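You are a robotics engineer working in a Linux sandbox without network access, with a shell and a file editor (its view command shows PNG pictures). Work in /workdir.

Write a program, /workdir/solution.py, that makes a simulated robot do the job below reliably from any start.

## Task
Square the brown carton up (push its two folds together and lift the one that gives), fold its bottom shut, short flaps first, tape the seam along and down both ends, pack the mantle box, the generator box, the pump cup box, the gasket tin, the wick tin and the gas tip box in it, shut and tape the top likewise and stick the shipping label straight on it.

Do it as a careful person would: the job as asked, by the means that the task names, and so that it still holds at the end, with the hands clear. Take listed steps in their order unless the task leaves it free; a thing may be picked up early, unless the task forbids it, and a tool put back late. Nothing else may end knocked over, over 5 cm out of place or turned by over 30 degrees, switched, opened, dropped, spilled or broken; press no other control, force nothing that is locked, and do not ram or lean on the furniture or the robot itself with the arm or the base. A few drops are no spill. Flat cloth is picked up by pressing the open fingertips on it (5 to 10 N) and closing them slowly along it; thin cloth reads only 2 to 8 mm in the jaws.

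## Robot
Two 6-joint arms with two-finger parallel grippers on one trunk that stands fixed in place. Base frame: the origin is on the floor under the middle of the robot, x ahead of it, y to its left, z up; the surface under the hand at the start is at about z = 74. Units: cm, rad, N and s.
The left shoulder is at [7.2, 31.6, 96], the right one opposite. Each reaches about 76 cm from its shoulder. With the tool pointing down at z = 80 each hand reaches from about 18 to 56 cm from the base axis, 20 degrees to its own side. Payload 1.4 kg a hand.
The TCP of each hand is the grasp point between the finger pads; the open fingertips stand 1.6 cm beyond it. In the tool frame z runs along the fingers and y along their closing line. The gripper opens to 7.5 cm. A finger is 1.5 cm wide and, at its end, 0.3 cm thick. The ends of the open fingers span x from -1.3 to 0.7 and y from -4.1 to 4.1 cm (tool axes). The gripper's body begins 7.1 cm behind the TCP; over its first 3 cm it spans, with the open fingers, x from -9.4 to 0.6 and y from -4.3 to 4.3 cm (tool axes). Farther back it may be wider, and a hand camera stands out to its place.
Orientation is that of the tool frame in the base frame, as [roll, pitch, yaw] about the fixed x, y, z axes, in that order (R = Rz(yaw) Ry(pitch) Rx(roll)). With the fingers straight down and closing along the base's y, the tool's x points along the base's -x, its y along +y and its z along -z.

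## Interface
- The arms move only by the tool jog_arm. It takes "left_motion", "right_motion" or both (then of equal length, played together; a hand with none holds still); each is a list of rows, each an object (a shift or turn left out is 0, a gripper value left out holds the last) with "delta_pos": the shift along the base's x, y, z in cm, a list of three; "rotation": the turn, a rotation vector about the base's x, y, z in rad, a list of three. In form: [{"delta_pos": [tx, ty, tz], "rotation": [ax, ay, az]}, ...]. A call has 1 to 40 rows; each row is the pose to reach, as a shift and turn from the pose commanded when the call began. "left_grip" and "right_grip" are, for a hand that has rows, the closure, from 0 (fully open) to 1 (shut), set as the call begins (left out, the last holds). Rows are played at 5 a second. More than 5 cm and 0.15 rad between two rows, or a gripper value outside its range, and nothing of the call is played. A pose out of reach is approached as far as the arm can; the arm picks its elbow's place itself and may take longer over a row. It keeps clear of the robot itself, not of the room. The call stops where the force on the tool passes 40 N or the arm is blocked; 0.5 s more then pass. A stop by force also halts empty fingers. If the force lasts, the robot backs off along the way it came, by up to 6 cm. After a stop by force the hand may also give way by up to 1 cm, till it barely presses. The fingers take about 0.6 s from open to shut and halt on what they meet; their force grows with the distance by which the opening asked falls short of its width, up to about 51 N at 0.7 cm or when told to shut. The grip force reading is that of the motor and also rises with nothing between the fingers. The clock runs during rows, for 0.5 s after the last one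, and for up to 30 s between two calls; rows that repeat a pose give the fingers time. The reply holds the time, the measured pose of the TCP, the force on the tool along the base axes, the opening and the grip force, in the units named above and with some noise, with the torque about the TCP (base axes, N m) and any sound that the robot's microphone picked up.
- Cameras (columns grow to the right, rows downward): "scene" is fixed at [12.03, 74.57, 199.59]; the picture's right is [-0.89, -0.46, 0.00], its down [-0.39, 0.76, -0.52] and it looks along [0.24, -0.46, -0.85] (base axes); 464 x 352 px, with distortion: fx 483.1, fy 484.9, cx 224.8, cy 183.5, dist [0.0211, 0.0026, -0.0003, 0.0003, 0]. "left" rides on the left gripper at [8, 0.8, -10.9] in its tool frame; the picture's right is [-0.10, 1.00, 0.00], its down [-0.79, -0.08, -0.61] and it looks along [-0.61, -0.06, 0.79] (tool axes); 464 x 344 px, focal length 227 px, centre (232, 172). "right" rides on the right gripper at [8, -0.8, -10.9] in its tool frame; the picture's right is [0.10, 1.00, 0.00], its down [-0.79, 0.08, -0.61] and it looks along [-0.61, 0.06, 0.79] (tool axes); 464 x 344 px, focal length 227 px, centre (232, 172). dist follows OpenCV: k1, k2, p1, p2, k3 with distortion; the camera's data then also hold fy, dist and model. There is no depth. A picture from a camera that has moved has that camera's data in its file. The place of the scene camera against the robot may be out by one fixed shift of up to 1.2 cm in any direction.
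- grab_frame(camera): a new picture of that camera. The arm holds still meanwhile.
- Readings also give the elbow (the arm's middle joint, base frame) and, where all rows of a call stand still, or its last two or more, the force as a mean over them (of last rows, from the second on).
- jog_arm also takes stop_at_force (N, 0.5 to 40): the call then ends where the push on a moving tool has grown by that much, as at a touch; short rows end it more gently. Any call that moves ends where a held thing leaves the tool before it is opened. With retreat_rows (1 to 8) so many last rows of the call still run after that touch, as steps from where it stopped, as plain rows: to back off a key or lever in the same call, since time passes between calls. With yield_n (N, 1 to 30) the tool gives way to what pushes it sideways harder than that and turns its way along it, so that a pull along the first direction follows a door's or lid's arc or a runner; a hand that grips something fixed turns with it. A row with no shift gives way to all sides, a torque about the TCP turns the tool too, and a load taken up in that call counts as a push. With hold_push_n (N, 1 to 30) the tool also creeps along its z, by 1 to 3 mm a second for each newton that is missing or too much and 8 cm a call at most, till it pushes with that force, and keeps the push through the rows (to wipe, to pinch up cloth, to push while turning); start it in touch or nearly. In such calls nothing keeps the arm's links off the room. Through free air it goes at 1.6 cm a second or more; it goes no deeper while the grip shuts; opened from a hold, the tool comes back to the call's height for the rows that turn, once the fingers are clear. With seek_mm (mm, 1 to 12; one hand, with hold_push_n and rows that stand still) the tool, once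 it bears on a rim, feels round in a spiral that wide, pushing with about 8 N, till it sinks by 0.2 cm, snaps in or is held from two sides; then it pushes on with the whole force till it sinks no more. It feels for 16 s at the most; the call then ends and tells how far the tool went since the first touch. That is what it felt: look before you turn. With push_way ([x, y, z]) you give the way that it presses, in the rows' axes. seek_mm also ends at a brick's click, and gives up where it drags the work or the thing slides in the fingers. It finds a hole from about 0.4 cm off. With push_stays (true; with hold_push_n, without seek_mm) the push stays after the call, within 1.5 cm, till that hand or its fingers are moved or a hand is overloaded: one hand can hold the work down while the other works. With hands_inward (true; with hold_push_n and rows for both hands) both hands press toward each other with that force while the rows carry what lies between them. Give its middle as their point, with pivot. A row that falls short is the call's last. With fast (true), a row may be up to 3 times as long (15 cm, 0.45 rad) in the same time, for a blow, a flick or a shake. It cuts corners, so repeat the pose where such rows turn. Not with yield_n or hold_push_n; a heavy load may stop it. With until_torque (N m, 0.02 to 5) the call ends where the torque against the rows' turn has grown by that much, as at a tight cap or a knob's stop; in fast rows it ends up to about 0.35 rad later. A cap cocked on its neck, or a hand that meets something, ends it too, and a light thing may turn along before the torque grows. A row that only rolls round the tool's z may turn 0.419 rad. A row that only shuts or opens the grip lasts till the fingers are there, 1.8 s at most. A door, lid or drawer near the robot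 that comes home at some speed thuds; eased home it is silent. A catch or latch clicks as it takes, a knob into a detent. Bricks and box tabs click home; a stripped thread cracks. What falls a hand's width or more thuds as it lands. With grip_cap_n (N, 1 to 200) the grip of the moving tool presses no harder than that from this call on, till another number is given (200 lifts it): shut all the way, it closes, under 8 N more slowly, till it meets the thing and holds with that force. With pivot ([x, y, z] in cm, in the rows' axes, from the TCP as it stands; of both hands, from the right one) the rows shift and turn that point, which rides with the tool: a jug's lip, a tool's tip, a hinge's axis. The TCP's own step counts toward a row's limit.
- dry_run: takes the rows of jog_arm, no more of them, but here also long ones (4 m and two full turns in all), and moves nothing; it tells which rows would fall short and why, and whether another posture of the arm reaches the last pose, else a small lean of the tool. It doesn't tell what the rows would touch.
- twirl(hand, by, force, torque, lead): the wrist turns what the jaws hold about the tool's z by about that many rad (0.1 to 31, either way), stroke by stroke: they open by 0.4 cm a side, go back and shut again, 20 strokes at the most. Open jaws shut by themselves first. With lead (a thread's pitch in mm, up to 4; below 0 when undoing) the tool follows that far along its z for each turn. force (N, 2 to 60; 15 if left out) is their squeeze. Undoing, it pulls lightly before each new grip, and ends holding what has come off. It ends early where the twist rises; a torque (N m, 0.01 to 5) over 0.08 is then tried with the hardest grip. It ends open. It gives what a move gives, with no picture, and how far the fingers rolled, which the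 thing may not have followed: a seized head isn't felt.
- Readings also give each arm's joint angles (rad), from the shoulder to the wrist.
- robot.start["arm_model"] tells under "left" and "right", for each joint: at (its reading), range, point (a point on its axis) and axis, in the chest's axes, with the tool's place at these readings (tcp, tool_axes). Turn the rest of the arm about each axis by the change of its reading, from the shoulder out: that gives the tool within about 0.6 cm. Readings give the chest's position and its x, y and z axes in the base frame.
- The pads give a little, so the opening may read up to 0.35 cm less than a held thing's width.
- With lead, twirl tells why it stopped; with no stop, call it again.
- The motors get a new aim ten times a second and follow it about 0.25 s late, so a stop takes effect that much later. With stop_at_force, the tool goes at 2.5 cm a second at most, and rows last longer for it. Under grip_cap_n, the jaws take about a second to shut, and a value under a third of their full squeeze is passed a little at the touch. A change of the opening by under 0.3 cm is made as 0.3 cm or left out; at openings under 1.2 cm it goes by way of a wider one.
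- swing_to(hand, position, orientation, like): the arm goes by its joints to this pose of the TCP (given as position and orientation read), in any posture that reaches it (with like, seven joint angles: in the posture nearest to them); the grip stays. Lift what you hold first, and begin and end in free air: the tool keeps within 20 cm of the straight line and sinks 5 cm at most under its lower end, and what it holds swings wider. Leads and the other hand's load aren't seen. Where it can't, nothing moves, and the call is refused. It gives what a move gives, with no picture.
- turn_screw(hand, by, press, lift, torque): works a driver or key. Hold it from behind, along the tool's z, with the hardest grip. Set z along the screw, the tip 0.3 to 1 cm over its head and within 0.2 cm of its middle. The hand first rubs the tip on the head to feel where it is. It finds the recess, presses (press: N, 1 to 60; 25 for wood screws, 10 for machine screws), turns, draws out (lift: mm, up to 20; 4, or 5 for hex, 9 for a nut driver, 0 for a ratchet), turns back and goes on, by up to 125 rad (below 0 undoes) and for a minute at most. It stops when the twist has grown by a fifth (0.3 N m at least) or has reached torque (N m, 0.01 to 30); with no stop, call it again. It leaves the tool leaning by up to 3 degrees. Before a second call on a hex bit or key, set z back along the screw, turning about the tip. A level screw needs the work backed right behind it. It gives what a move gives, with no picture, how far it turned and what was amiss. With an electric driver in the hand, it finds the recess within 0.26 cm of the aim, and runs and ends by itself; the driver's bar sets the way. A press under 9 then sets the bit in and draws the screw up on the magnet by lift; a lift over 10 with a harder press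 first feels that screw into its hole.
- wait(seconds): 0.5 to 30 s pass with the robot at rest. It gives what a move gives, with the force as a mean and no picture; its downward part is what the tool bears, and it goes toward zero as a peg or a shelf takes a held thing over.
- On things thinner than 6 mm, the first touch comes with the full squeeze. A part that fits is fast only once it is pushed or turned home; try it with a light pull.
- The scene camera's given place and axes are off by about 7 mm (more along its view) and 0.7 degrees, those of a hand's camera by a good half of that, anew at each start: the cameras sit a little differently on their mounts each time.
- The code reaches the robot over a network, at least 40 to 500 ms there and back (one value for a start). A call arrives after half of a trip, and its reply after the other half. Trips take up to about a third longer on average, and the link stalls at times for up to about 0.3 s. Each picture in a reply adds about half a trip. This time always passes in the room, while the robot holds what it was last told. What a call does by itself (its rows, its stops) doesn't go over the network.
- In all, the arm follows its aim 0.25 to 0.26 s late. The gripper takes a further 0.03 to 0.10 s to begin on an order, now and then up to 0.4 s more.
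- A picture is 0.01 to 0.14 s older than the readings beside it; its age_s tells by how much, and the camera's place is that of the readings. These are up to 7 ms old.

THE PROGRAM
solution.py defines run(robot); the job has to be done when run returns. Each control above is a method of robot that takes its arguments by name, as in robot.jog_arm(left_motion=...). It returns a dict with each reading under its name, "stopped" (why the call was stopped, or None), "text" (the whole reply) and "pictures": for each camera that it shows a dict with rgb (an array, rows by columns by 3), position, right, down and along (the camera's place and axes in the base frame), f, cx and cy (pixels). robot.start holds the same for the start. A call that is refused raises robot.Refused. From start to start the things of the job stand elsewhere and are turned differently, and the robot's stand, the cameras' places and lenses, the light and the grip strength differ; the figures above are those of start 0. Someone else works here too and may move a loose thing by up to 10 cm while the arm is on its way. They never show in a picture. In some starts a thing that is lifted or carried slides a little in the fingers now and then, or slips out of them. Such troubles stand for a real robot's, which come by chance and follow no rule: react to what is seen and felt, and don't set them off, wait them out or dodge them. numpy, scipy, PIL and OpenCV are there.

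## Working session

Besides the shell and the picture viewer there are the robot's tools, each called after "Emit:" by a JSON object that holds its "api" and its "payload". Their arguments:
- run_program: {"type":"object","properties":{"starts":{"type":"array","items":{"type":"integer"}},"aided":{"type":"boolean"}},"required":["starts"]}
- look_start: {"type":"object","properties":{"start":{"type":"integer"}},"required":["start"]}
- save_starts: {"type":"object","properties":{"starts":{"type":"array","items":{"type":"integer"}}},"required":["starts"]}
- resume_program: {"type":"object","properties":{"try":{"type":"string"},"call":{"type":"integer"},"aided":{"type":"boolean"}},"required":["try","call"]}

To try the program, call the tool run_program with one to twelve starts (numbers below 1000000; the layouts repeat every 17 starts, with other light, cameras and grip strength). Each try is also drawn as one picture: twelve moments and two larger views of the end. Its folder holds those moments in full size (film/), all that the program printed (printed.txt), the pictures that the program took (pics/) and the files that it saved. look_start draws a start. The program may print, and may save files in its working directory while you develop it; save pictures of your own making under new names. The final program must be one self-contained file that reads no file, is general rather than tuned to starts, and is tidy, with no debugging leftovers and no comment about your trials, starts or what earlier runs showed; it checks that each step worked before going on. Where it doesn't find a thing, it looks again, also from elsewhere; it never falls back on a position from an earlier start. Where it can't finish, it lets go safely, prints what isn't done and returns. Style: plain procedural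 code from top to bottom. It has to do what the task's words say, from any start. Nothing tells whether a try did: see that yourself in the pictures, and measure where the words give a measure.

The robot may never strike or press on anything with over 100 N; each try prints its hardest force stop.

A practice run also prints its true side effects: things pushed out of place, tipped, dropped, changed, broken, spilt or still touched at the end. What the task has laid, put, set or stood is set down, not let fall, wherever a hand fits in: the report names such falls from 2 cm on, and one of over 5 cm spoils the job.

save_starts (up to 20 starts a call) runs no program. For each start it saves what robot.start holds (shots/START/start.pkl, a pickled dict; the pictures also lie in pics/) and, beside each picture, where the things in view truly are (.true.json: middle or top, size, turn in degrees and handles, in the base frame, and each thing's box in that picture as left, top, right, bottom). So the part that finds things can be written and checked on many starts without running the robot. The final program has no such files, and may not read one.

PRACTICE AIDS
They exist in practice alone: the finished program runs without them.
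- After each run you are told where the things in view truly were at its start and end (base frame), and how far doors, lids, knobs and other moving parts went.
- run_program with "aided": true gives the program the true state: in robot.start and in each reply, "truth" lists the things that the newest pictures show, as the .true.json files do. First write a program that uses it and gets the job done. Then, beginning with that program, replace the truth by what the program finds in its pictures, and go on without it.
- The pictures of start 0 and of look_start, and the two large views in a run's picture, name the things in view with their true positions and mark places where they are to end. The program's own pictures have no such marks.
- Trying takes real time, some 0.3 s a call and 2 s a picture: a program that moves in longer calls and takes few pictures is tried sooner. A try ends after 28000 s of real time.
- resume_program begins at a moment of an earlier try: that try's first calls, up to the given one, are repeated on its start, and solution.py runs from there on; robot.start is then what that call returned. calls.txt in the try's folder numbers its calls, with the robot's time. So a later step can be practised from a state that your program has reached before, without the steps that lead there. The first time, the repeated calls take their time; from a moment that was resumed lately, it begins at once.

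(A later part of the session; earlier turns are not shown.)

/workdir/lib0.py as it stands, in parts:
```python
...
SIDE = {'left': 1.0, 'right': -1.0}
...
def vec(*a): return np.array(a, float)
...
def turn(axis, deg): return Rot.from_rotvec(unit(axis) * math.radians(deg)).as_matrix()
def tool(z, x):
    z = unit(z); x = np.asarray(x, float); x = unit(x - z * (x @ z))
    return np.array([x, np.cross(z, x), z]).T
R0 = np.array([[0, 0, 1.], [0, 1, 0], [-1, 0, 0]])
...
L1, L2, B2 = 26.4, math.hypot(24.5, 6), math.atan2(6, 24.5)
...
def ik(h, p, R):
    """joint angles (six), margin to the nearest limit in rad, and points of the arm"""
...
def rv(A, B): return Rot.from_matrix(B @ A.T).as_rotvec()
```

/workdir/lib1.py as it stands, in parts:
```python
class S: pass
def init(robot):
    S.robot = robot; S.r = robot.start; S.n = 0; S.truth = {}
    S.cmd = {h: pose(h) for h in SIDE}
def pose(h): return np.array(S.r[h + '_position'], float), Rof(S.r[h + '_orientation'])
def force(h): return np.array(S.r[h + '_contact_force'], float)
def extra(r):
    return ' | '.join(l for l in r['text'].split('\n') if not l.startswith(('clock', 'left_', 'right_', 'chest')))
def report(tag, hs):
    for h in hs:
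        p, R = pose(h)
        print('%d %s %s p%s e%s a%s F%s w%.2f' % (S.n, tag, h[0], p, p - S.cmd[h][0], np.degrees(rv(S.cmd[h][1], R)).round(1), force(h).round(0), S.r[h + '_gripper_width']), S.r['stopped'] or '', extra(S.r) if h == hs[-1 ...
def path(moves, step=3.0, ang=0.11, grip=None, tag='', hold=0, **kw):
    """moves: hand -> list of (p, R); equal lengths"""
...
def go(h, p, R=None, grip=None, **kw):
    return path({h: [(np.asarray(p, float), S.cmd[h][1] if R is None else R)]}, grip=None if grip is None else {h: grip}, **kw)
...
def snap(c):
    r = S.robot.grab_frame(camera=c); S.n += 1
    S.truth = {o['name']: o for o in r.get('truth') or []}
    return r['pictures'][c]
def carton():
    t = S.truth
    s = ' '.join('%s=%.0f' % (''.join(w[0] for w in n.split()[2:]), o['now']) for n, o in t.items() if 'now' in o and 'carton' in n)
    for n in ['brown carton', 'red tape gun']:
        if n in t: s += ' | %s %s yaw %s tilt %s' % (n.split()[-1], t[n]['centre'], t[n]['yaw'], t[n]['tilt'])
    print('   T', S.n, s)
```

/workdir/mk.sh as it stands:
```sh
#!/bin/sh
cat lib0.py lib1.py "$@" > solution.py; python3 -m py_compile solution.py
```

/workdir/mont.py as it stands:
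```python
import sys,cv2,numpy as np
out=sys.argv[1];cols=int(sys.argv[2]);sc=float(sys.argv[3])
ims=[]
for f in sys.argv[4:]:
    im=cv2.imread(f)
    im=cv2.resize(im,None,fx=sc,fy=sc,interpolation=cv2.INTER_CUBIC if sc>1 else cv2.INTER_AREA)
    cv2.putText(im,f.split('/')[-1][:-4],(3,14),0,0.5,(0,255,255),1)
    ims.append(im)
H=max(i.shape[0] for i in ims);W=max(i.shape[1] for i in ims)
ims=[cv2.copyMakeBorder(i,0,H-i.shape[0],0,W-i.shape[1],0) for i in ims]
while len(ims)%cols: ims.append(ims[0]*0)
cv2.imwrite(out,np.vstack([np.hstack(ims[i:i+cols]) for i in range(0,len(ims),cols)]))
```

View /workdir/v/m.png

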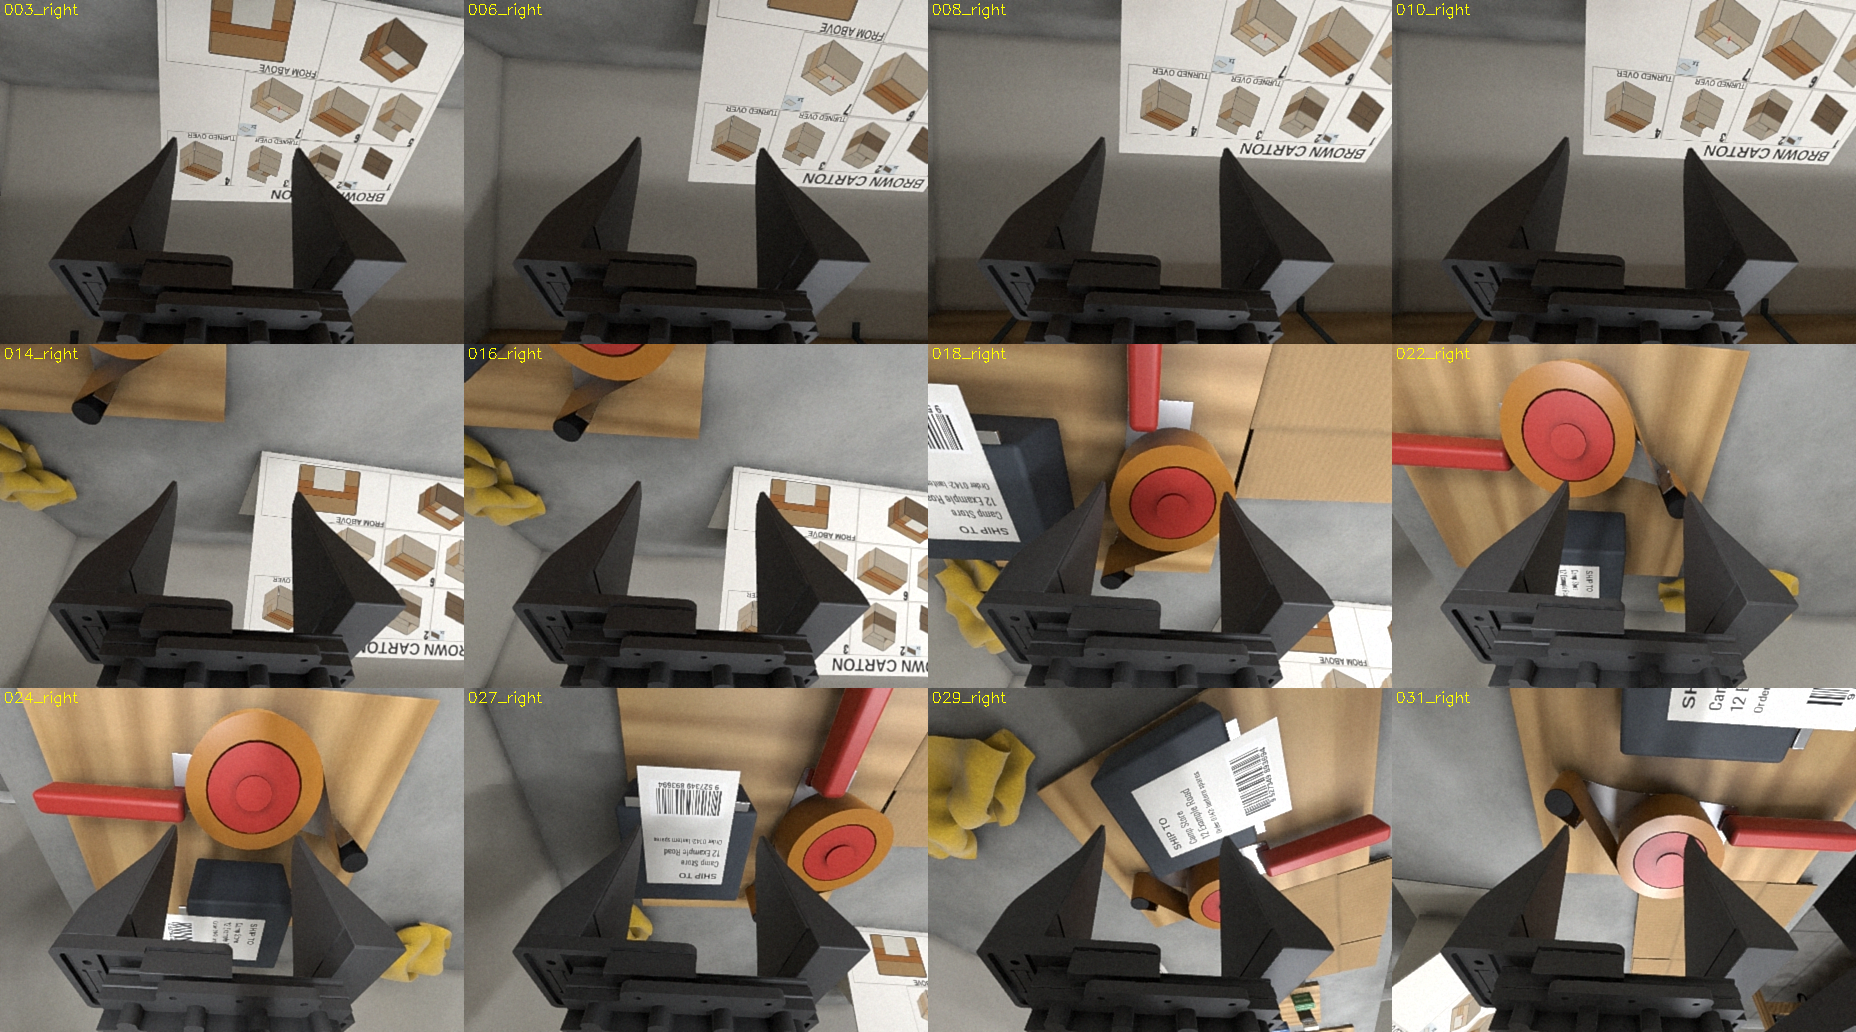

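```bash
cd /workdir; python3 -c "
import cv2,numpy as np
P='runs/004_start0/pics/%03d_right.png'
def c(n,x0,y0,x1,y1,s,fl=True):
    im=cv2.imread(P%n)[y0:y1,x0:x1]
    if fl: im=im[::-1,::-1]
    return cv2.resize(im,None,fx=s,fy=s,interpolation=cv2.INTER_CUBIC)
a=c(8,184,0,464,165,3.3);b=c(3,150,0,464,150,3)
g=[c(22,200,80,320,200,4,False),c(24,280,90,400,210,4,False),c(31,130,60,250,180,4,False),c(14,50,0,170,120,4,False)]
out=np.zeros((1030,1920,3),np.uint8)
out[:a.shape[0],:a.shape[1]]=a;out[:b.shape[0],950:950+b.shape[1]]=b
out[550:,:]=np.hstack(g)
cv2.imwrite('v/m.png',out)
"
```

```text
(no output)
```

View /workdir/v/m.png

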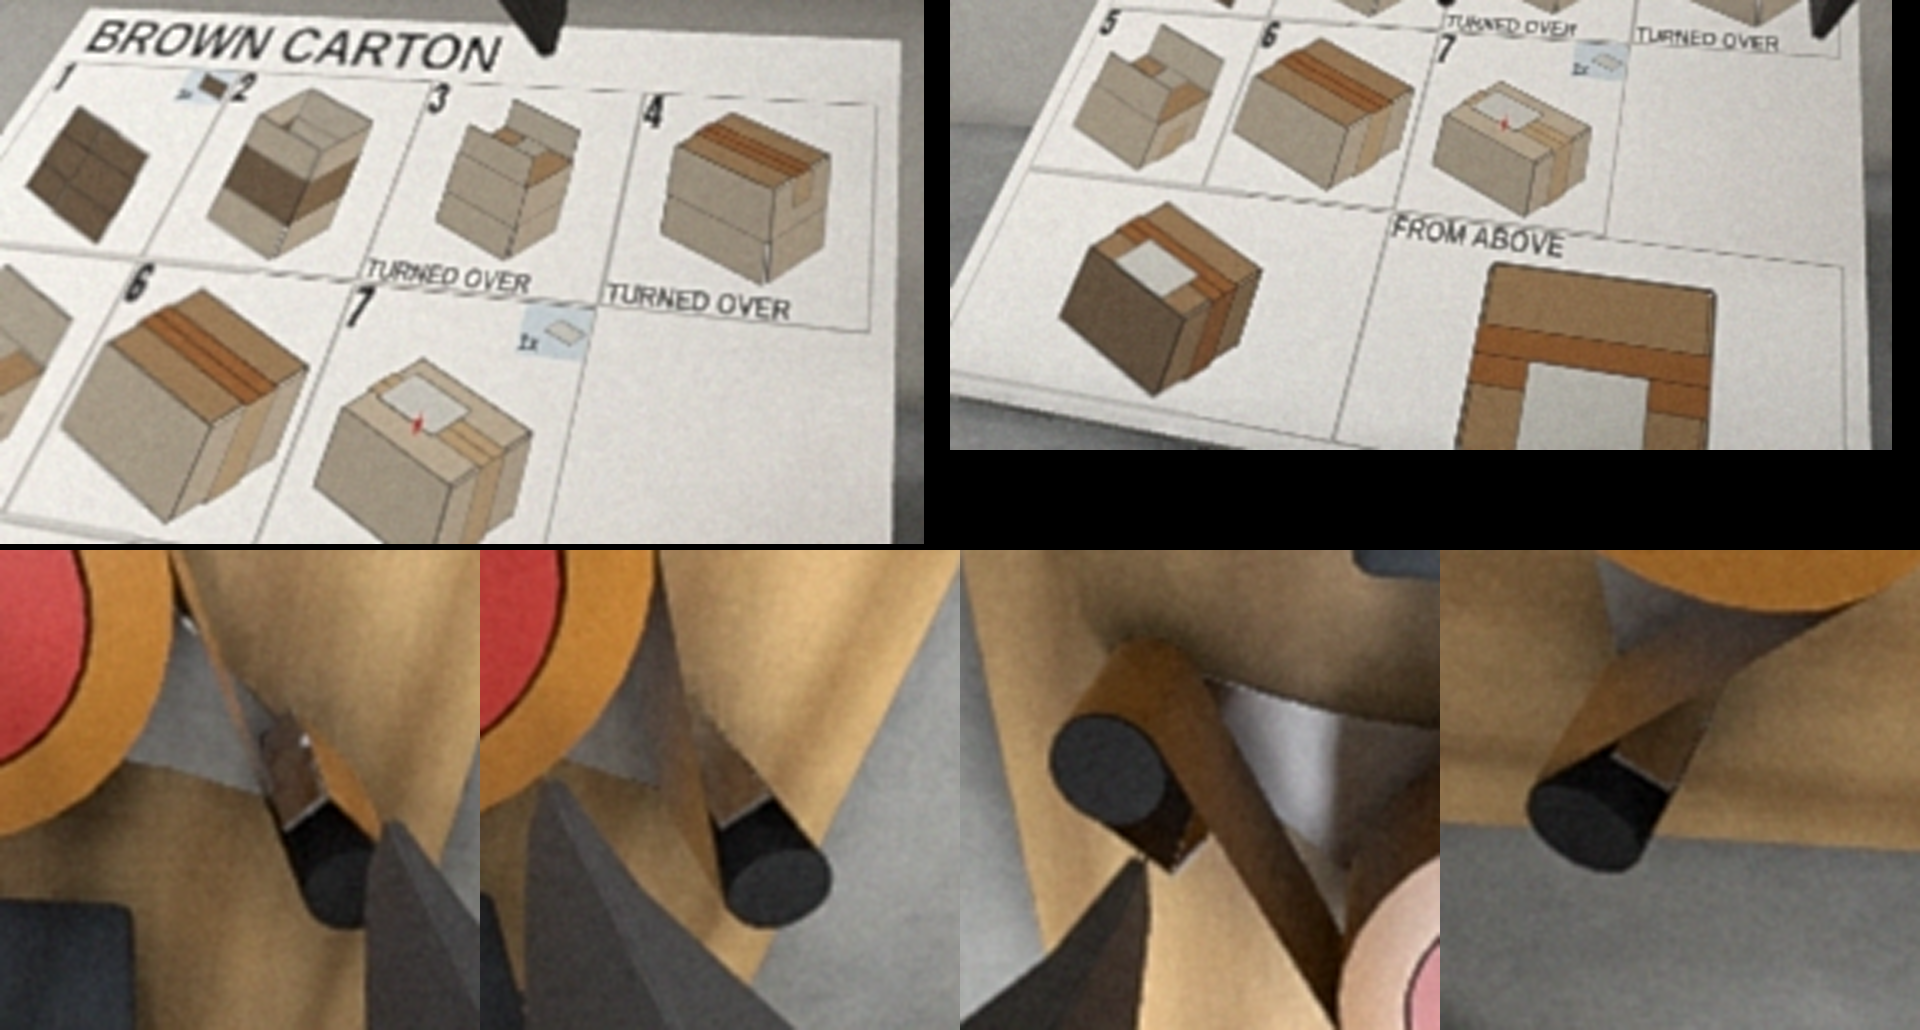

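```bash
cd /workdir
cat > e2.py <<'EOF'
def run(robot):
    init(robot)
    D=tool(-Z,-X)
    go('right',[40,-8,80],D,grip=1)
    go('left',[36,30,92],D,grip=1)
    for z in np.arange(78,74.4,-.5): go('right',[40,-8,z],tag='z%.1f'%z)
    go('right',[40,-8,75.5])
    go('right',[40,-6,75.5],step=.5)
    go('right',[40,-6,80])
    snap('scene');carton()
EOF
./mk.sh e2.py
```

```text
(no output)
```

Emit:
{"api": "run_program", "payload": {"starts": [0], "aided": true}}

```text
start 0: the program ran to its end; ended at 16 s after 14 calls; force stops 0; side effects: none; picture: runs/005_start0/film.png
truly, at the start (base frame, cm): brown carton middle [40.6, 9.5, 74.2], turned -90.0 degrees; mantle box middle [56.5, 28.7, 76.7], turned 175.0 degrees; brown carton inside top [36.2, 9.5, 81.8], turned -90.0 degrees; generator box middle [57.2, 50.2, 76.4], turned 175.0 degrees; pump cup box middle [46.0, 29.3, 76.6], turned 179.0 degrees; gasket tin middle [57.6, 39.2, 76.4], turned 175.0 degrees; wick tin middle [46.6, 39.8, 76.8], turned 179.0 degrees; gas tip box middle [46.2, 50.8, 76.5], turned 179.0 degrees; shipping label middle [48.1, -40.1, 82.7], turned -91.0 degrees; brown carton back bottom flap middle [31.8, -5.5, 75.1], turned to 0.0 degrees (shut 90.0, open 0.0); brown carton front bottom flap middle [31.7, 9.5, 74.2], turned to 0.0 degrees (shut 90.0, open 0.0); brown carton left bottom flap middle [32.1, 13.0, 74.8], turned to 0.0 degrees (shut 90.0, open 0.0); brown carton back wall middle [40.7, -5.5, 75.1], turned to 178.0 degrees (shut 90.0, open 0.0); brown carton left wall middle [40.6, 13.0, 74.8], turned to 2.0 degrees (shut 90.0, open 0.0); brown carton back top flap middle [49.6, -5.5, 75.1], turned to 0.0 degrees (shut 90.0, open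 0.0); brown carton front top flap middle [49.5, 9.5, 74.2], turned to 0.0 degrees (shut 90.0, open 0.0)
truly, at the end (base frame, cm): brown carton middle [40.7, 10.1, 74.2], turned -91.0 degrees; mantle box middle [56.5, 28.7, 76.7], turned 175.0 degrees; brown carton inside top [36.3, 10.1, 81.8], turned -91.0 degrees; generator box middle [57.2, 50.2, 76.4], turned 175.0 degrees; pump cup box middle [46.0, 29.3, 76.6], turned 179.0 degrees; gasket tin middle [57.6, 39.2, 76.4], turned 175.0 degrees; wick tin middle [46.6, 39.8, 76.8], turned 179.0 degrees; gas tip box middle [46.2, 50.8, 76.5], turned 179.0 degrees; shipping label middle [48.1, -40.1, 82.7], turned -91.0 degrees; brown carton back wall middle [40.5, -4.9, 75.1], turned to 178.0 degrees (shut 90.0, open 0.0); brown carton back bottom flap middle [31.7, -4.8, 75.1], turned to 0.0 degrees (shut 90.0, open 0.0); brown carton back top flap middle [49.4, -5.0, 75.1], turned to 0.0 degrees (shut 90.0, open 0.0); brown carton front bottom flap middle [31.8, 10.2, 74.2], turned to -0.0 degrees (shut 90.0, open 0.0); brown carton front top flap middle [49.6, 10.0, 74.2], turned to -0.0 degrees (shut 90.0, open 0.0); red tape gun middle [47.6, -24.6, 78.1], turned -1.0 degrees; brown carton left wall middle [40.8, 13.6, 74.8], turned to 2.0 degrees (shut 90.0, open 0.0)
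truly, parts that move: brown carton back bottom flap turns from 90 (shut) to 0 (open) degrees: 0 at the start, 0 to 0 on the way, 0 at the end; brown carton front bottom flap turns from 90 (shut) to 0 (open) degrees: 0 at the start, 0 to 0 on the way, -0 at the end; brown carton left bottom flap turns from 90 (shut) to 0 (open) degrees: 0 at the start, 0 to 0 on the way, 0 at the end; brown carton back wall turns from 90 (shut) to 0 (open) degrees: 178 at the start, 178 to 178 on the way, 178 at the end; brown carton left wall turns from 90 (shut) to 0 (open) degrees: 2 at the start, 2 to 2 on the way, 2 at the end; brown carton back top flap turns from 90 (shut) to 0 (open) degrees: 0 at the start, 0 to 0 on the way, 0 at the end; brown carton front top flap turns from 90 (shut) to 0 (open) degrees: 0 at the start, 0 to 0 on the way, -0 at the end
1  r p[39.95 -7.66 80.41] e[-0.05  0.34  0.41] a[ 0.5 -0.7 -0.2] F[-4. -2.  3.] w0.00  right joints allow a turn about the tool's z of: [1.571, -2.618]
2  l p[35.58 29.92 92.23] e[-0.42 -0.08  0.23] a[-0.3  0.3 -0.3] F[-6.  0. -2.] w0.00  left joints allow a turn about the tool's z of: [2.094, -2.094]
3 z78.0 r p[40.07 -7.77 78.53] e[0.07 0.23 0.53] a[ 0.5 -0.7  0. ] F[-0.  0.  1.] w0.00  right joints allow a turn about the tool's z of: [1.571, -2.618]
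4 z77.5 r p[40.11 -7.71 78.12] e[0.11 0.29 0.62] a[ 0.5 -0.8 -0. ] F[-1.  0.  2.] w0.00  right joints allow a turn about the tool's z of: [1.571, -2.618]
5 z77.0 r p[40.1  -7.66 77.64] e[0.1  0.34 0.64] a[ 0.5 -0.6 -0. ] F[2. 1. 0.] w0.00  right joints allow a turn about the tool's z of: [1.571, -2.618]
6 z76.5 r p[40.2  -7.67 77.16] e[0.2  0.33 0.66] a[ 0.5 -0.8 -0. ] F[-4. -0.  2.] w0.00  right joints allow a turn about the tool's z of: [1.571, -2.618]
7 z76.0 r p[40.2  -7.66 76.8 ] e[0.2  0.34 0.8 ] a[ 0.5 -0.7  0. ] F[1. 1. 2.] w0.00  right joints allow a turn about the tool's z of: [1.571, -2.618]
8 z75.5 r p[40.21 -7.72 76.58] e[0.21 0.28 1.08] a[ 0.6 -0.8  0. ] F[0. 2. 4.] w0.00  right joints allow a turn about the tool's z of: [1.571, -2.618]
9 z75.0 r p[40.21 -7.71 76.56] e[0.21 0.29 1.56] a[ 0.6 -0.7 -0. ] F[-3. -1.  6.] w0.00  right joints allow a turn about the tool's z of: [1.571, -2.618]
10 z74.5 r p[40.2  -7.72 76.53] e[0.2  0.28 2.03] a[ 0.6 -0.7 -0. ] F[-1. -1.  9.] w0.00  right joints allow a turn about the tool's z of: [1.571, -2.618]
11  r p[40.21 -7.72 76.6 ] e[0.21 0.28 1.1 ] a[ 0.7 -0.7 -0. ] F[2. 3. 4.] w0.00  right joints allow a turn about the tool's z of: [1.571, -2.618]
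12  r p[40.08 -6.82 76.6 ] e[ 0.08 -0.82  1.1 ] a[-0.3 -0.2 -0. ] F[-5. -4.  4.] w0.00  right joints allow a turn about the tool's z of: [1.396, -2.618]
13  r p[39.39 -6.56 78.92] e[-0.61 -0.56 -1.08] a[-1.1  1.1  0.3] F[ 0.  0. -2.] w0.00  right joints allow a turn about the tool's z of: [1.396, -2.618]
   T 14 bw=178 bbf=0 btf=0 fbf=-0 ftf=-0 lw=2 | carton [40.7, 10.1, 74.2] yaw -91.0 tilt 0 | gun [47.6, -24.6, 78.1] yaw -1.0 tilt 0
```

```bash
cd /workdir; python3 - <<'EOF'
s=open('lib1.py').read()
s=s.replace("""l.startswith(('clock', 'left_', 'right_', 'chest')))""","""l.startswith(('clock', 'left_', 'right_', 'chest')) and 'joints allow' not in l)""")
s=s.replace("""        print('%d %s %s p%s e%s a%s F%s w%.2f' % (S.n, tag, h[0], p, p - S.cmd[h][0], np.degrees(rv(S.cmd[h][1], R)).round(1), force(h).round(0), S.r[h + '_gripper_width']), S.r['stopped'] or '', extra(S.r) if h == hs[-1] else '')""",
"""        print('%d %s %s p%s e%s a%s F%s w%.2f' % (S.n, tag, h[0], fm(p), fm(p - S.cmd[h][0]), fm(np.degrees(rv(S.cmd[h][1], R)), 0), fm(force(h), 0), S.r[h + '_gripper_width']), S.r['stopped'] or '', extra(S.r) if h == hs[-1] else '')""")
s+='''
def fm(v, d=1): return '[' + ' '.join('%.*f' % (d, x) for x in v) + ']'
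def reach(h, p, R=None, tol=0.15, n=3, mask=(1, 1, 1), **kw):
    p = np.asarray(p, float); R = S.cmd[h][1] if R is None else R
    go(h, p, R, **kw)
    for i in range(n):
        q, A = pose(h); e = (p - q) * mask; w = rv(A, R)
        if np.linalg.norm(e) < tol and np.linalg.norm(w) < 0.03: break
        go(h, S.cmd[h][0] + e, Rot.from_rotvec(w * 0.8).as_matrix() @ S.cmd[h][1], tag='fix')
def done():
    print(' ' * 2100)
'''
open('lib1.py','w').write(s)
EOF
cat > e2.py <<'EOF'
def run(robot):
    init(robot)
    D=tool(-Z,-X)
    go('right',[40,-8,80],D,grip=1)
    go('left',[36,30,92],D,grip=1)
    go('right',[40,-8,75.3])
    go('right',[40,-5,75.3],step=.5)
    go('right',[40,-6,80])
    snap('scene');carton()
    c=np.array(S.truth['brown carton']['centre'])
    yl=c[1]+11.2; yr=c[1]-26.2
    RR=turn(X,15)@D; RL=turn(X,-10)@D
    reach('right',[c[0],yr-.9,78],RR)
    reach('left',[c[0],yl+.9,78],RL)
    for h in SIDE: go(h,S.cmd[h][0]+(75.0-S.cmd[h][0][2])*Z,step=1)
    snap('right')
    pl,RL=S.cmd['left'];pr,RR=S.cmd['right']
    for d in [1,2,3]:
        path({'left':[(pl-Y*d,RL)],'right':[(pr+Y*d,RR)]},step=.5)
    snap('scene');carton()
    for z in [1,2,3,4]:
        go('right',pr+Y*(3+z*.2)+Z*z,step=.5)
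        snap('scene');carton()
EOF
./mk.sh e2.py
```

```text
(no output)
```

Emit:
{"api": "run_program", "payload": {"starts": [0], "aided": true}}

```text
start 0: the program ran to its end; ended at 29 s after 27 calls; force stops 0; side effects: or carton right is still touched; or carton left is still touched; picture: runs/006_start0/film.png
truly, at the start (base frame, cm): brown carton middle [40.6, 9.5, 74.2], turned -90.0 degrees; mantle box middle [56.5, 28.7, 76.7], turned 175.0 degrees; brown carton inside top [36.2, 9.5, 81.8], turned -90.0 degrees; generator box middle [57.2, 50.2, 76.4], turned 175.0 degrees; pump cup box middle [46.0, 29.3, 76.6], turned 179.0 degrees; gasket tin middle [57.6, 39.2, 76.4], turned 175.0 degrees; wick tin middle [46.6, 39.8, 76.8], turned 179.0 degrees; gas tip box middle [46.2, 50.8, 76.5], turned 179.0 degrees; shipping label middle [48.1, -40.1, 82.7], turned -91.0 degrees; brown carton back bottom flap middle [31.8, -5.5, 75.1], turned to 0.0 degrees (shut 90.0, open 0.0); brown carton front bottom flap middle [31.7, 9.5, 74.2], turned to 0.0 degrees (shut 90.0, open 0.0); brown carton left bottom flap middle [32.1, 13.0, 74.8], turned to 0.0 degrees (shut 90.0, open 0.0); brown carton back wall middle [40.7, -5.5, 75.1], turned to 178.0 degrees (shut 90.0, open 0.0); brown carton left wall middle [40.6, 13.0, 74.8], turned to 2.0 degrees (shut 90.0, open 0.0); brown carton back top flap middle [49.6, -5.5, 75.1], turned to 0.0 degrees (shut 90.0, open 0.0); brown carton front top flap middle [49.5, 9.5, 74.2], turned to 0.0 degrees (shut 90.0, open 0.0)
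truly, at the end (base frame, cm): brown carton middle [40.2, 11.6, 74.7], turned -92.0 degrees; mantle box middle [56.5, 28.7, 76.7], turned 175.0 degrees; brown carton inside top [35.8, 12.0, 82.4], turned -92.0 degrees; generator box middle [57.2, 50.2, 76.4], turned 175.0 degrees; pump cup box middle [46.0, 29.3, 76.6], turned 179.0 degrees; gasket tin middle [57.6, 39.2, 76.4], turned 175.0 degrees; wick tin middle [46.6, 39.8, 76.8], turned 179.0 degrees; gas tip box middle [46.2, 50.8, 76.5], turned 179.0 degrees; shipping label middle [48.1, -40.1, 82.7], turned -91.0 degrees; brown carton left wall middle [40.3, 15.1, 75.3], turned to 2.0 degrees (shut 90.0, open 0.0); brown carton right wall middle [39.6, -6.9, 75.8], turned to 2.0 degrees (shut 90.0, open 0.0); brown carton left top flap middle [48.8, 14.8, 75.2], turned to -0.0 degrees (shut 90.0, open 0.0); brown carton back wall middle [39.7, -3.4, 76.3], turned to 178.0 degrees (shut 90.0, open 0.0); brown carton left bottom flap middle [31.9, 15.4, 75.3], turned to -0.0 degrees (shut 90.0, open 0.0); brown carton right bottom flap middle [31.1, -6.6, 75.8], turned to 0.0 degrees (shut 90.0, open 0.0); red tape gun middle [47.7, -24.5, 78.1], turned -1.0 degrees
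truly, parts that move: brown carton back bottom flap turns from 90 (shut) to 0 (open) degrees: 0 at the start, 0 to 0 on the way, 0 at the end; brown carton front bottom flap turns from 90 (shut) to 0 (open) degrees: 0 at the start, 0 to 0 on the way, 0 at the end; brown carton left bottom flap turns from 90 (shut) to 0 (open) degrees: 0 at the start, 0 to 0 on the way, -0 at the end; brown carton back wall turns from 90 (shut) to 0 (open) degrees: 178 at the start, 178 to 178 on the way, 178 at the end; brown carton left wall turns from 90 (shut) to 0 (open) degrees: 2 at the start, 2 to 2 on the way, 2 at the end; brown carton back top flap turns from 90 (shut) to 0 (open) degrees: 0 at the start, 0 to 0 on the way, 0 at the end; brown carton front top flap turns from 90 (shut) to 0 (open) degrees: 0 at the start, 0 to 0 on the way, 0 at the end; brown carton left top flap turns from 90 (shut) to 0 (open) degrees: -0 at the start, -0 to -0 on the way, -0 at the end
1  r p[40.0 -7.7 80.4] e[-0.0 0.3 0.4] a[0 -1 -0] F[-4 -2 3] w0.00  
2  l p[35.6 29.9 92.2] e[-0.4 -0.1 0.2] a[-0 0 -0] F[-6 0 -2] w0.00  
3  r p[40.0 -7.8 76.6] e[0.0 0.2 1.3] a[1 -1 0] F[3 2 5] w0.00  
4  r p[40.0 -5.9 76.6] e[-0.0 -0.9 1.3] a[-1 0 -0] F[-5 -5 4] w0.00  
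5  r p[39.5 -6.3 79.2] e[-0.5 -0.3 -0.8] a[-1 1 -0] F[-0 0 -3] w0.00  
   T 6 bw=178 bbf=0 btf=0 fbf=0 ftf=0 lw=2 | carton [40.6, 10.8, 74.2] yaw -90.0 tilt 0 | gun [47.6, -24.6, 78.1] yaw -1.0 tilt 0
7  r p[40.5 -16.4 77.5] e[-0.1 -0.1 -0.5] a[-1 1 -0] F[2 3 -2] w0.00  
8 fix r p[40.5 -16.3 78.0] e[-0.2 -0.1 -0.5] a[-1 1 -0] F[0 1 -2] w0.00  
9  l p[40.3 23.2 78.4] e[-0.3 0.3 0.4] a[1 0 -0] F[-4 1 0] w0.00  
10 fix l p[40.9 22.9 78.0] e[-0.1 0.3 0.4] a[1 0 -0] F[-8 2 2] w0.00  
11 fix l p[41.0 22.7 77.9] e[0.3 0.1 0.2] a[0 -0 -0] F[3 0 -1] w0.00  
12 fix l p[40.4 22.8 77.7] e[0.0 0.0 -0.1] a[-0 0 -0] F[4 -0 -1] w0.00  
13  l p[40.6 22.8 75.6] e[0.3 -0.0 0.6] a[-0 -1 -0] F[1 1 4] w0.00  
14  r p[41.2 -15.8 76.5] e[0.5 0.4 1.5] a[1 -1 0] F[-3 -1 7] w0.00  
16  l p[40.6 22.6 75.5] e[0.3 0.8 0.5] a[1 -1 0] F[-2 4 4] w0.00  
16  r p[41.1 -15.1 76.2] e[0.4 0.1 1.2] a[1 -1 0] F[-2 -2 5] w0.00  
17  l p[40.6 22.4 75.6] e[0.3 1.6 0.6] a[3 -1 0] F[-2 4 5] w0.00  
17  r p[41.1 -14.7 76.0] e[0.4 -0.5 1.0] a[-0 -1 -0] F[-4 -3 5] w0.00  
18  l p[40.6 22.3 75.5] e[0.3 2.5 0.5] a[4 -1 0] F[-5 8 5] w0.00  
18  r p[41.2 -14.6 75.8] e[0.4 -1.4 0.8] a[-2 -1 0] F[-6 -5 4] w0.00  
   T 19 lw=2 rw=2 ltf=-0 bw=178 lbf=-0 rbf=0 | carton [40.6, 11.6, 74.2] yaw -90.0 tilt 0 | gun [47.7, -24.2, 78.4] yaw -1.0 tilt 7
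20  r p[41.0 -14.6 75.9] e[0.3 -1.6 -0.1] a[-2 -1 0] F[-4 -6 2] w0.00  
   T 21 lw=2 rw=2 ltf=-0 bw=178 lbf=-0 rbf=0 | carton [40.6, 11.6, 74.3] yaw -90.0 tilt 0 | gun [47.7, -24.4, 78.2] yaw -1.0 tilt 2
22  r p[40.4 -14.6 76.1] e[-0.3 -1.8 -0.9] a[-3 0 0] F[0 -4 -3] w0.00  
   T 23 lw=2 rw=2 ltf=-0 bw=178 lbf=-0 rbf=0 | carton [40.4, 11.6, 74.3] yaw -91.0 tilt 0 | gun [47.7, -24.5, 78.1] yaw -1.0 tilt 0
24  r p[39.9 -14.6 76.6] e[-0.8 -2.0 -1.4] a[-4 2 -0] F[0 -3 -4] w0.00  
   T 25 lw=2 rw=2 ltf=-0 bw=178 lbf=-0 rbf=0 | carton [40.2, 11.6, 74.4] yaw -92.0 tilt 1 | gun [47.7, -24.5, 78.1] yaw -1.0 tilt 0
26  r p[39.9 -14.5 77.6] e[-0.8 -2.1 -1.4] a[-4 2 -0] F[1 -5 -3] w0.00  
   T 27 lw=2 rw=2 ltf=-0 bw=178 lbf=-0 rbf=0 | carton [40.2, 11.6, 74.7] yaw -92.0 tilt 2 | gun [47.7, -24.5, 78.1] yaw -1.0 tilt 0
```

```bash
cd /workdir; ls runs/006_start0/film runs/006_start0/pics/*.png; python3 -c "
import cv2;print(cv2.imread('runs/006_start0/film.png').shape,cv2.imread('runs/006_start0/film/00_0s.png').shape)"
```

```text
runs/006_start0/pics/000_left.png
runs/006_start0/pics/000_right.png
runs/006_start0/pics/000_scene.png
runs/006_start0/pics/007_scene.png
runs/006_start0/pics/017_right.png
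runs/006_start0/pics/022_scene.png
runs/006_start0/pics/024_scene.png
runs/006_start0/pics/026_scene.png
runs/006_start0/pics/028_scene.png
runs/006_start0/pics/030_scene.png

runs/006_start0/film:
00_0s.png
01_5s.png
02_9s.png
03_14s.png
04_20s.png
05_22s.png
06_22s.png
07_24s.png
08_26s.png
09_27s.png
10_29s.png
11_29s.png
(1000, 1280, 3) (400, 640, 3)
```

View /workdir/runs/006_start0/film.png

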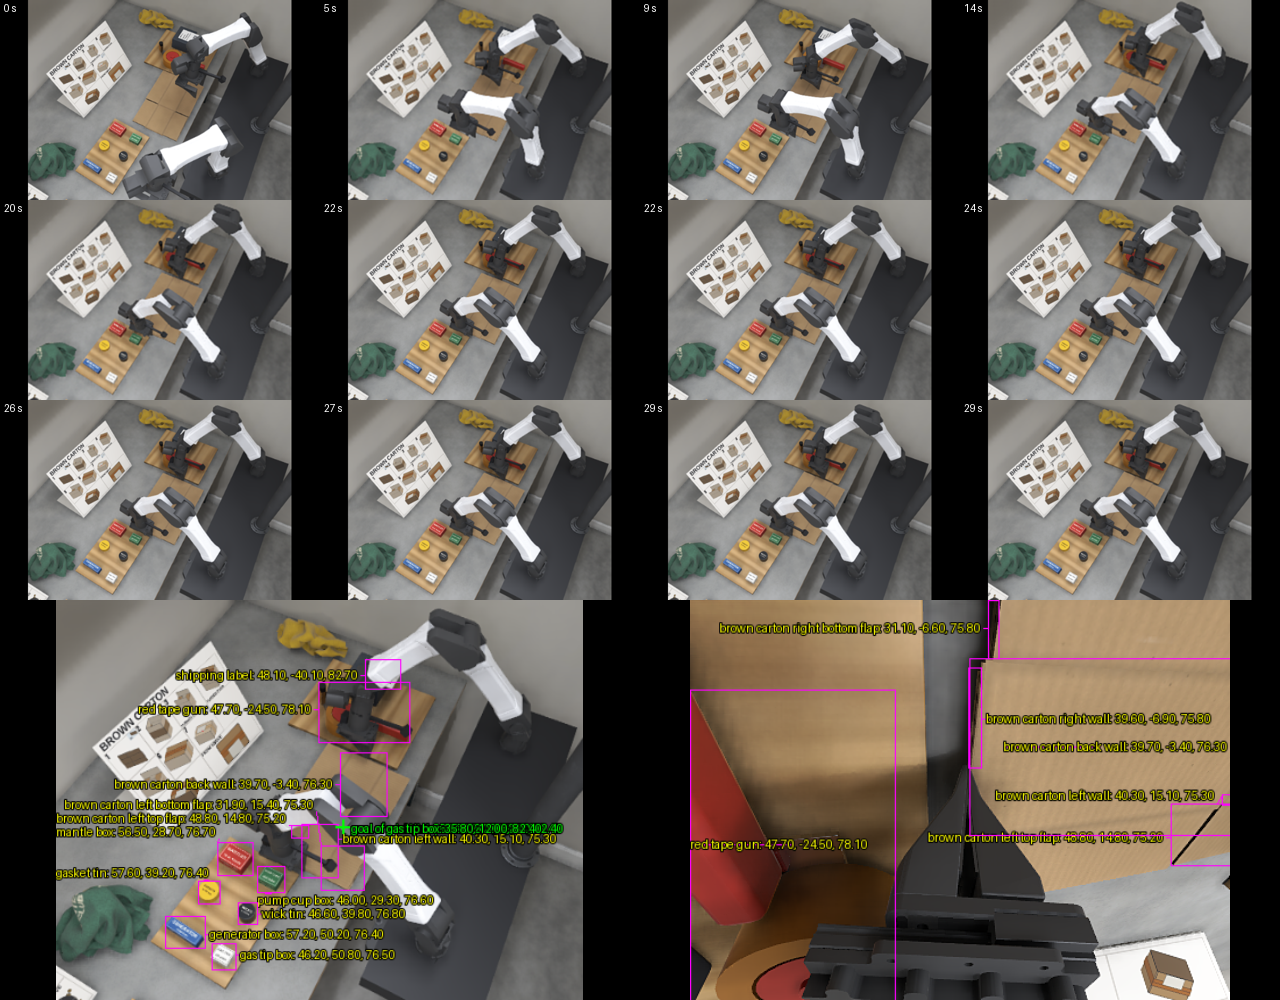

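```bash
cd /workdir; cat > e2.py <<'EOF'
def run(robot):
    init(robot)
    D=tool(-Z,-X)
    go('right',S.cmd['right'][0]+Z*.1,D,grip=1)
    snap('scene');carton()
    c=np.array(S.truth['brown carton']['centre'])
    yl=c[1]+11.2; yr=c[1]-26.2
    RR=D; RL=D
    reach('right',[c[0],yr-.7,78],RR,n=1)
    reach('left',[c[0],yl+.9,78],RL,n=1)
    for h in SIDE: go(h,S.cmd[h][0]+(75.1-S.cmd[h][0][2])*Z,step=1)
    pl,RL=S.cmd['left'];pr,RR=S.cmd['right']
    for d,z in [(3,0),(3.5,2),(4,3),(5,4),(6,5),(7,6),(8,7)]:
        path({'left':[(pl-Y*d,RL)],'right':[(pr+Y*d+Z*z,RR)]},step=.5)
        snap('scene');carton()
EOF
./mk.sh e2.py
```

```text
(no output)
```

Emit:
{"api": "resume_program", "payload": {"try": "runs/006_start0", "call": 5, "aided": true}}

```text
start 0: the program ran to its end; ended at 30 s after 22 calls; force stops 0; side effects: or carton back is still touched; or carton left is still touched; picture: runs/007_start0/film.png
truly, at the start (base frame, cm): brown carton middle [40.6, 9.5, 74.2], turned -90.0 degrees; mantle box middle [56.5, 28.7, 76.7], turned 175.0 degrees; brown carton inside top [36.2, 9.5, 81.8], turned -90.0 degrees; generator box middle [57.2, 50.2, 76.4], turned 175.0 degrees; pump cup box middle [46.0, 29.3, 76.6], turned 179.0 degrees; gasket tin middle [57.6, 39.2, 76.4], turned 175.0 degrees; wick tin middle [46.6, 39.8, 76.8], turned 179.0 degrees; gas tip box middle [46.2, 50.8, 76.5], turned 179.0 degrees; shipping label middle [48.1, -40.1, 82.7], turned -91.0 degrees; brown carton back bottom flap middle [31.8, -5.5, 75.1], turned to 0.0 degrees (shut 90.0, open 0.0); brown carton front bottom flap middle [31.7, 9.5, 74.2], turned to 0.0 degrees (shut 90.0, open 0.0); brown carton left bottom flap middle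 [32.1, 13.0, 74.8], turned to 0.0 degrees (shut 90.0, open 0.0); brown carton back wall middle [40.7, -5.5, 75.1], turned to 178.0 degrees (shut 90.0, open 0.0); brown carton left wall middle [40.6, 13.0, 74.8], turned to 2.0 degrees (shut 90.0, open 0.0); brown carton back top flap middle [49.6, -5.5, 75.1], turned to 0.0 degrees (shut 90.0, open 0.0); brown carton front top flap middle [49.5, 9.5, 74.2], turned to 0.0 degrees (shut 90.0, open 0.0)
truly, at the end (base frame, cm): brown carton middle [40.0, 10.9, 75.9], turned -92.0 degrees; mantle box middle [56.5, 28.7, 76.7], turned 175.0 degrees; brown carton inside top [35.6, 12.3, 83.5], turned -92.0 degrees; generator box middle [57.2, 50.2, 76.4], turned 175.0 degrees; pump cup box middle [46.0, 29.3, 76.6], turned 179.0 degrees; gasket tin middle [57.6, 39.2, 76.4], turned 175.0 degrees; wick tin middle [46.6, 39.8, 76.8], turned 179.0 degrees; gas tip box middle [46.2, 50.8, 76.5], turned 179.0 degrees; shipping label middle [48.1, -40.1, 82.7], turned -91.0 degrees; brown carton left wall middle [40.1, 14.5, 76.0], turned to 2.0 degrees (shut 90.0, open 0.0); brown carton left top flap middle [48.6, 14.3, 76.0], turned to -0.0 degrees (shut 90.0, open 0.0); brown carton back wall middle [39.6, -3.7, 79.2], turned to 178.0 degrees (shut 90.0, open 0.0); brown carton right bottom flap middle [31.0, -7.0, 79.2], turned to 0.0 degrees (shut 90.0, open 0.0); brown carton left bottom flap middle [31.6, 14.8, 76.0], turned to -0.0 degrees (shut 90.0, open 0.0); brown carton back top flap middle [48.4, -4.0, 79.2], turned to 0.0 degrees (shut 90.0, open 0.0); brown carton back bottom flap middle [30.7, -3.4, 79.2], turned to 0.0 degrees (shut 90.0, open 0.0)
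truly, parts that move: brown carton back bottom flap turns from 90 (shut) to 0 (open) degrees: 0 at the start, 0 to 0 on the way, 0 at the end; brown carton front bottom flap turns from 90 (shut) to 0 (open) degrees: 0 at the start, 0 to 0 on the way, 0 at the end; brown carton left bottom flap turns from 90 (shut) to 0 (open) degrees: 0 at the start, 0 to 0 on the way, -0 at the end; brown carton back wall turns from 90 (shut) to 0 (open) degrees: 178 at the start, 178 to 178 on the way, 178 at the end; brown carton left wall turns from 90 (shut) to 0 (open) degrees: 2 at the start, 2 to 2 on the way, 2 at the end; brown carton back top flap turns from 90 (shut) to 0 (open) degrees: 0 at the start, 0 to 0 on the way, 0 at the end; brown carton front top flap turns from 90 (shut) to 0 (open) degrees: 0 at the start, 0 to 0 on the way, 0 at the end; brown carton left top flap turns from 90 (shut) to 0 (open) degrees: -0 at the start, -0 to -0 on the way, -0 at the end
1  r p[39.9 -6.0 79.7] e[0.3 0.3 0.4] a[1 -0 0] F[9 6 -1] w0.00  
   T 2 bw=178 bbf=0 btf=0 fbf=0 ftf=0 lw=2 | carton [40.6, 10.8, 74.2] yaw -90.0 tilt 0 | gun [47.6, -24.6, 78.1] yaw -1.0 tilt 0
3  r p[40.9 -16.1 78.5] e[0.3 0.0 0.5] a[1 -0 -0] F[8 4 -2] w0.00  
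4 fix r p[40.6 -16.1 78.2] e[0.3 0.1 0.7] a[1 -0 0] F[5 2 -1] w0.00  
5  l p[40.8 23.2 78.1] e[0.1 0.3 0.1] a[0 -0 0] F[-4 1 0] w0.00  
6 fix l p[40.6 22.8 78.0] e[0.2 0.2 0.1] a[0 -0 0] F[-4 1 1] w0.00  
7  l p[41.1 22.7 75.5] e[0.7 0.0 0.4] a[-0 -1 0] F[-2 0 5] w0.00  
8  r p[41.0 -15.9 76.5] e[0.7 0.3 1.4] a[2 -2 0] F[-2 -1 2] w0.00  
9  l p[41.0 21.7 75.5] e[0.5 2.1 0.4] a[4 -0 0] F[-4 6 4] w0.00  
9  r p[40.5 -14.6 76.3] e[0.2 -1.4 1.2] a[-1 -1 0] F[-6 -7 1] w0.00  
   T 10 lw=2 ltf=-0 bw=178 lbf=-0 ftf=0 btf=0 | carton [40.5, 11.3, 74.2] yaw -90.0 tilt 0 | gun [47.6, -24.6, 78.1] yaw -1.0 tilt 0
11  l p[41.0 21.5 75.5] e[0.5 2.4 0.4] a[4 -0 0] F[-4 6 4] w0.00  
11  r p[40.0 -14.6 77.2] e[-0.3 -2.0 0.1] a[-2 1 0] F[-1 -6 -2] w0.00  
   T 12 lw=2 ltf=-0 bw=178 lbf=-0 ftf=0 btf=0 | carton [40.3, 11.2, 74.4] yaw -91.0 tilt 1 | gun [47.6, -24.6, 78.1] yaw -1.0 tilt 0
13  l p[41.0 21.4 75.5] e[0.5 2.8 0.4] a[5 -0 0] F[-4 7 3] w0.00  
13  r p[39.6 -14.6 77.9] e[-0.6 -2.5 -0.2] a[-4 2 0] F[-1 -6 -3] w0.00  
   T 14 lw=2 ltf=-0 bw=178 lbf=-0 ftf=0 btf=0 | carton [40.2, 11.1, 74.6] yaw -91.0 tilt 2 | gun [47.6, -24.6, 78.1] yaw -1.0 tilt 0
15  l p[40.9 21.2 75.5] e[0.5 3.6 0.4] a[7 -0 0] F[-5 10 3] w0.00  
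15  r p[39.5 -14.4 78.9] e[-0.7 -3.3 -0.2] a[-5 3 0] F[2 -7 -3] w0.00  
   T 16 lw=2 ltf=-0 bw=178 lbf=-0 ftf=0 btf=0 | carton [40.2, 11.1, 74.9] yaw -91.0 tilt 4 | gun [47.6, -24.6, 78.1] yaw -1.0 tilt 0
17  l p[40.9 21.1 75.5] e[0.5 4.5 0.4] a[8 -0 0] F[-4 11 4] w0.00  
17  r p[39.4 -14.3 80.0] e[-0.9 -4.1 -0.1] a[-7 3 1] F[1 -10 -2] w0.00  
   T 18 lw=2 ltf=-0 bw=178 lbf=-0 ftf=0 btf=0 | carton [40.1, 11.1, 75.2] yaw -92.0 tilt 6 | gun [47.6, -24.6, 78.1] yaw -1.0 tilt 0
19  l p[40.8 20.9 75.4] e[0.4 5.3 0.3] a[10 0 -0] F[-5 12 3] w0.00  
19  r p[39.4 -14.1 81.2] e[-0.9 -5.0 0.1] a[-9 4 1] F[-2 -11 -2] w0.00  
   T 20 lw=2 ltf=-0 bw=178 lbf=-0 ftf=0 btf=0 bbf=0 | carton [40.1, 11.0, 75.6] yaw -92.0 tilt 7
21  l p[40.8 20.7 75.4] e[0.3 6.1 0.3] a[12 0 -0] F[-2 14 4] w0.00  
21  r p[39.3 -14.0 82.3] e[-0.9 -5.9 0.2] a[-10 4 1] F[-0 -13 -1] w0.00  
   T 22 lw=2 ltf=-0 bw=178 lbf=-0 ftf=0 btf=0 bbf=0 | carton [40.0, 10.9, 75.9] yaw -92.0 tilt 9
```

```bash
cd /workdir; cat >> lib0.py <<'EOF'
def fk(h, q):
    """TCP, tool axes, and each joint's point and axis"""
    s = SIDE[h]
    steps = [(vec(6, 30 * s, 95.98), -s * Z, q[0]), (2 * X, Y, q[1]), (L1 * Z, Y, q[2] - math.pi / 2), (vec(24.5, 0, 6), Y, q[3]),
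             (7.4 * X, s * Z, q[4] - math.pi / 2), (0 * X, -s * X, q[5])]
    p, R, pts, axs = np.zeros(3), np.eye(3), [], []
    for off, ax, a in steps:
        p = p + R @ off; pts.append(p); axs.append(R @ ax)
        R = R @ Rot.from_rotvec(ax * a).as_matrix()
    return p + R @ vec(16.63, 0, -4.4), R @ R0, np.array(pts), np.array(axs)
def jac(h, q):
    p, R, pts, axs = fk(h, q)
    return np.vstack([np.cross(axs, p - pts).T / 100, axs.T])
KP = np.array([80, 80, 80, 10, 10, 10.])
def loaded(h, p, R, F, T=(0, 0, 0)):
    q = ik(h, np.asarray(p, float), R)[0]
    return fk(h, q + jac(h, q).T @ np.r_[F, T] / KP)[:2]
EOF
python3 - <<'EOF'
s=open('/workdir/lib1.py').read()
s=s.replace("S.truth = {}\n","S.truth = {}; S.log = []\n",1)
s=s.replace("def report(tag, hs):\n","def report(tag, hs):\n    S.log.append(({k: v for k, v in S.r.items() if k not in ('pictures', 'arm_model')}, dict(S.cmd)))\n    pickle.dump(S.log, open('log.pkl', 'wb'))\n")
open('/workdir/lib1.py','w').write(s)
EOF
cat > e2.py <<'EOF'
def run(robot):
    init(robot)
    D=tool(-Z,-X)
    go('right',S.cmd['right'][0]+Z*.1,D,grip=1)
    snap('scene');carton()
    c=np.array(S.truth['brown carton']['centre'])
    yl=c[1]+11.2; yr=c[1]-26.2
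    RR=D; RL=D
    reach('right',[c[0],yr-.7,78],RR,n=1)
    reach('left',[c[0],yl+.9,78],RL,n=1)
    for h in SIDE: go(h,S.cmd[h][0]+(75.1-S.cmd[h][0][2])*Z,step=1)
    pl=vec(c[0],yl+.5,75.3);pr=vec(c[0],yr+.5,75.3)
    for f,z in [(6,0),(10,2.5),(15,2.5),(20,2.5),(25,2.5),(30,3),(34,4)]:
        path({'left':[loaded('left',pl,D,-Y*f)],'right':[loaded('right',pr+Z*z,D,Y*f)]},step=1)
        snap('scene');carton()
EOF
./mk.sh e2.py
```

```text
(no output)
```

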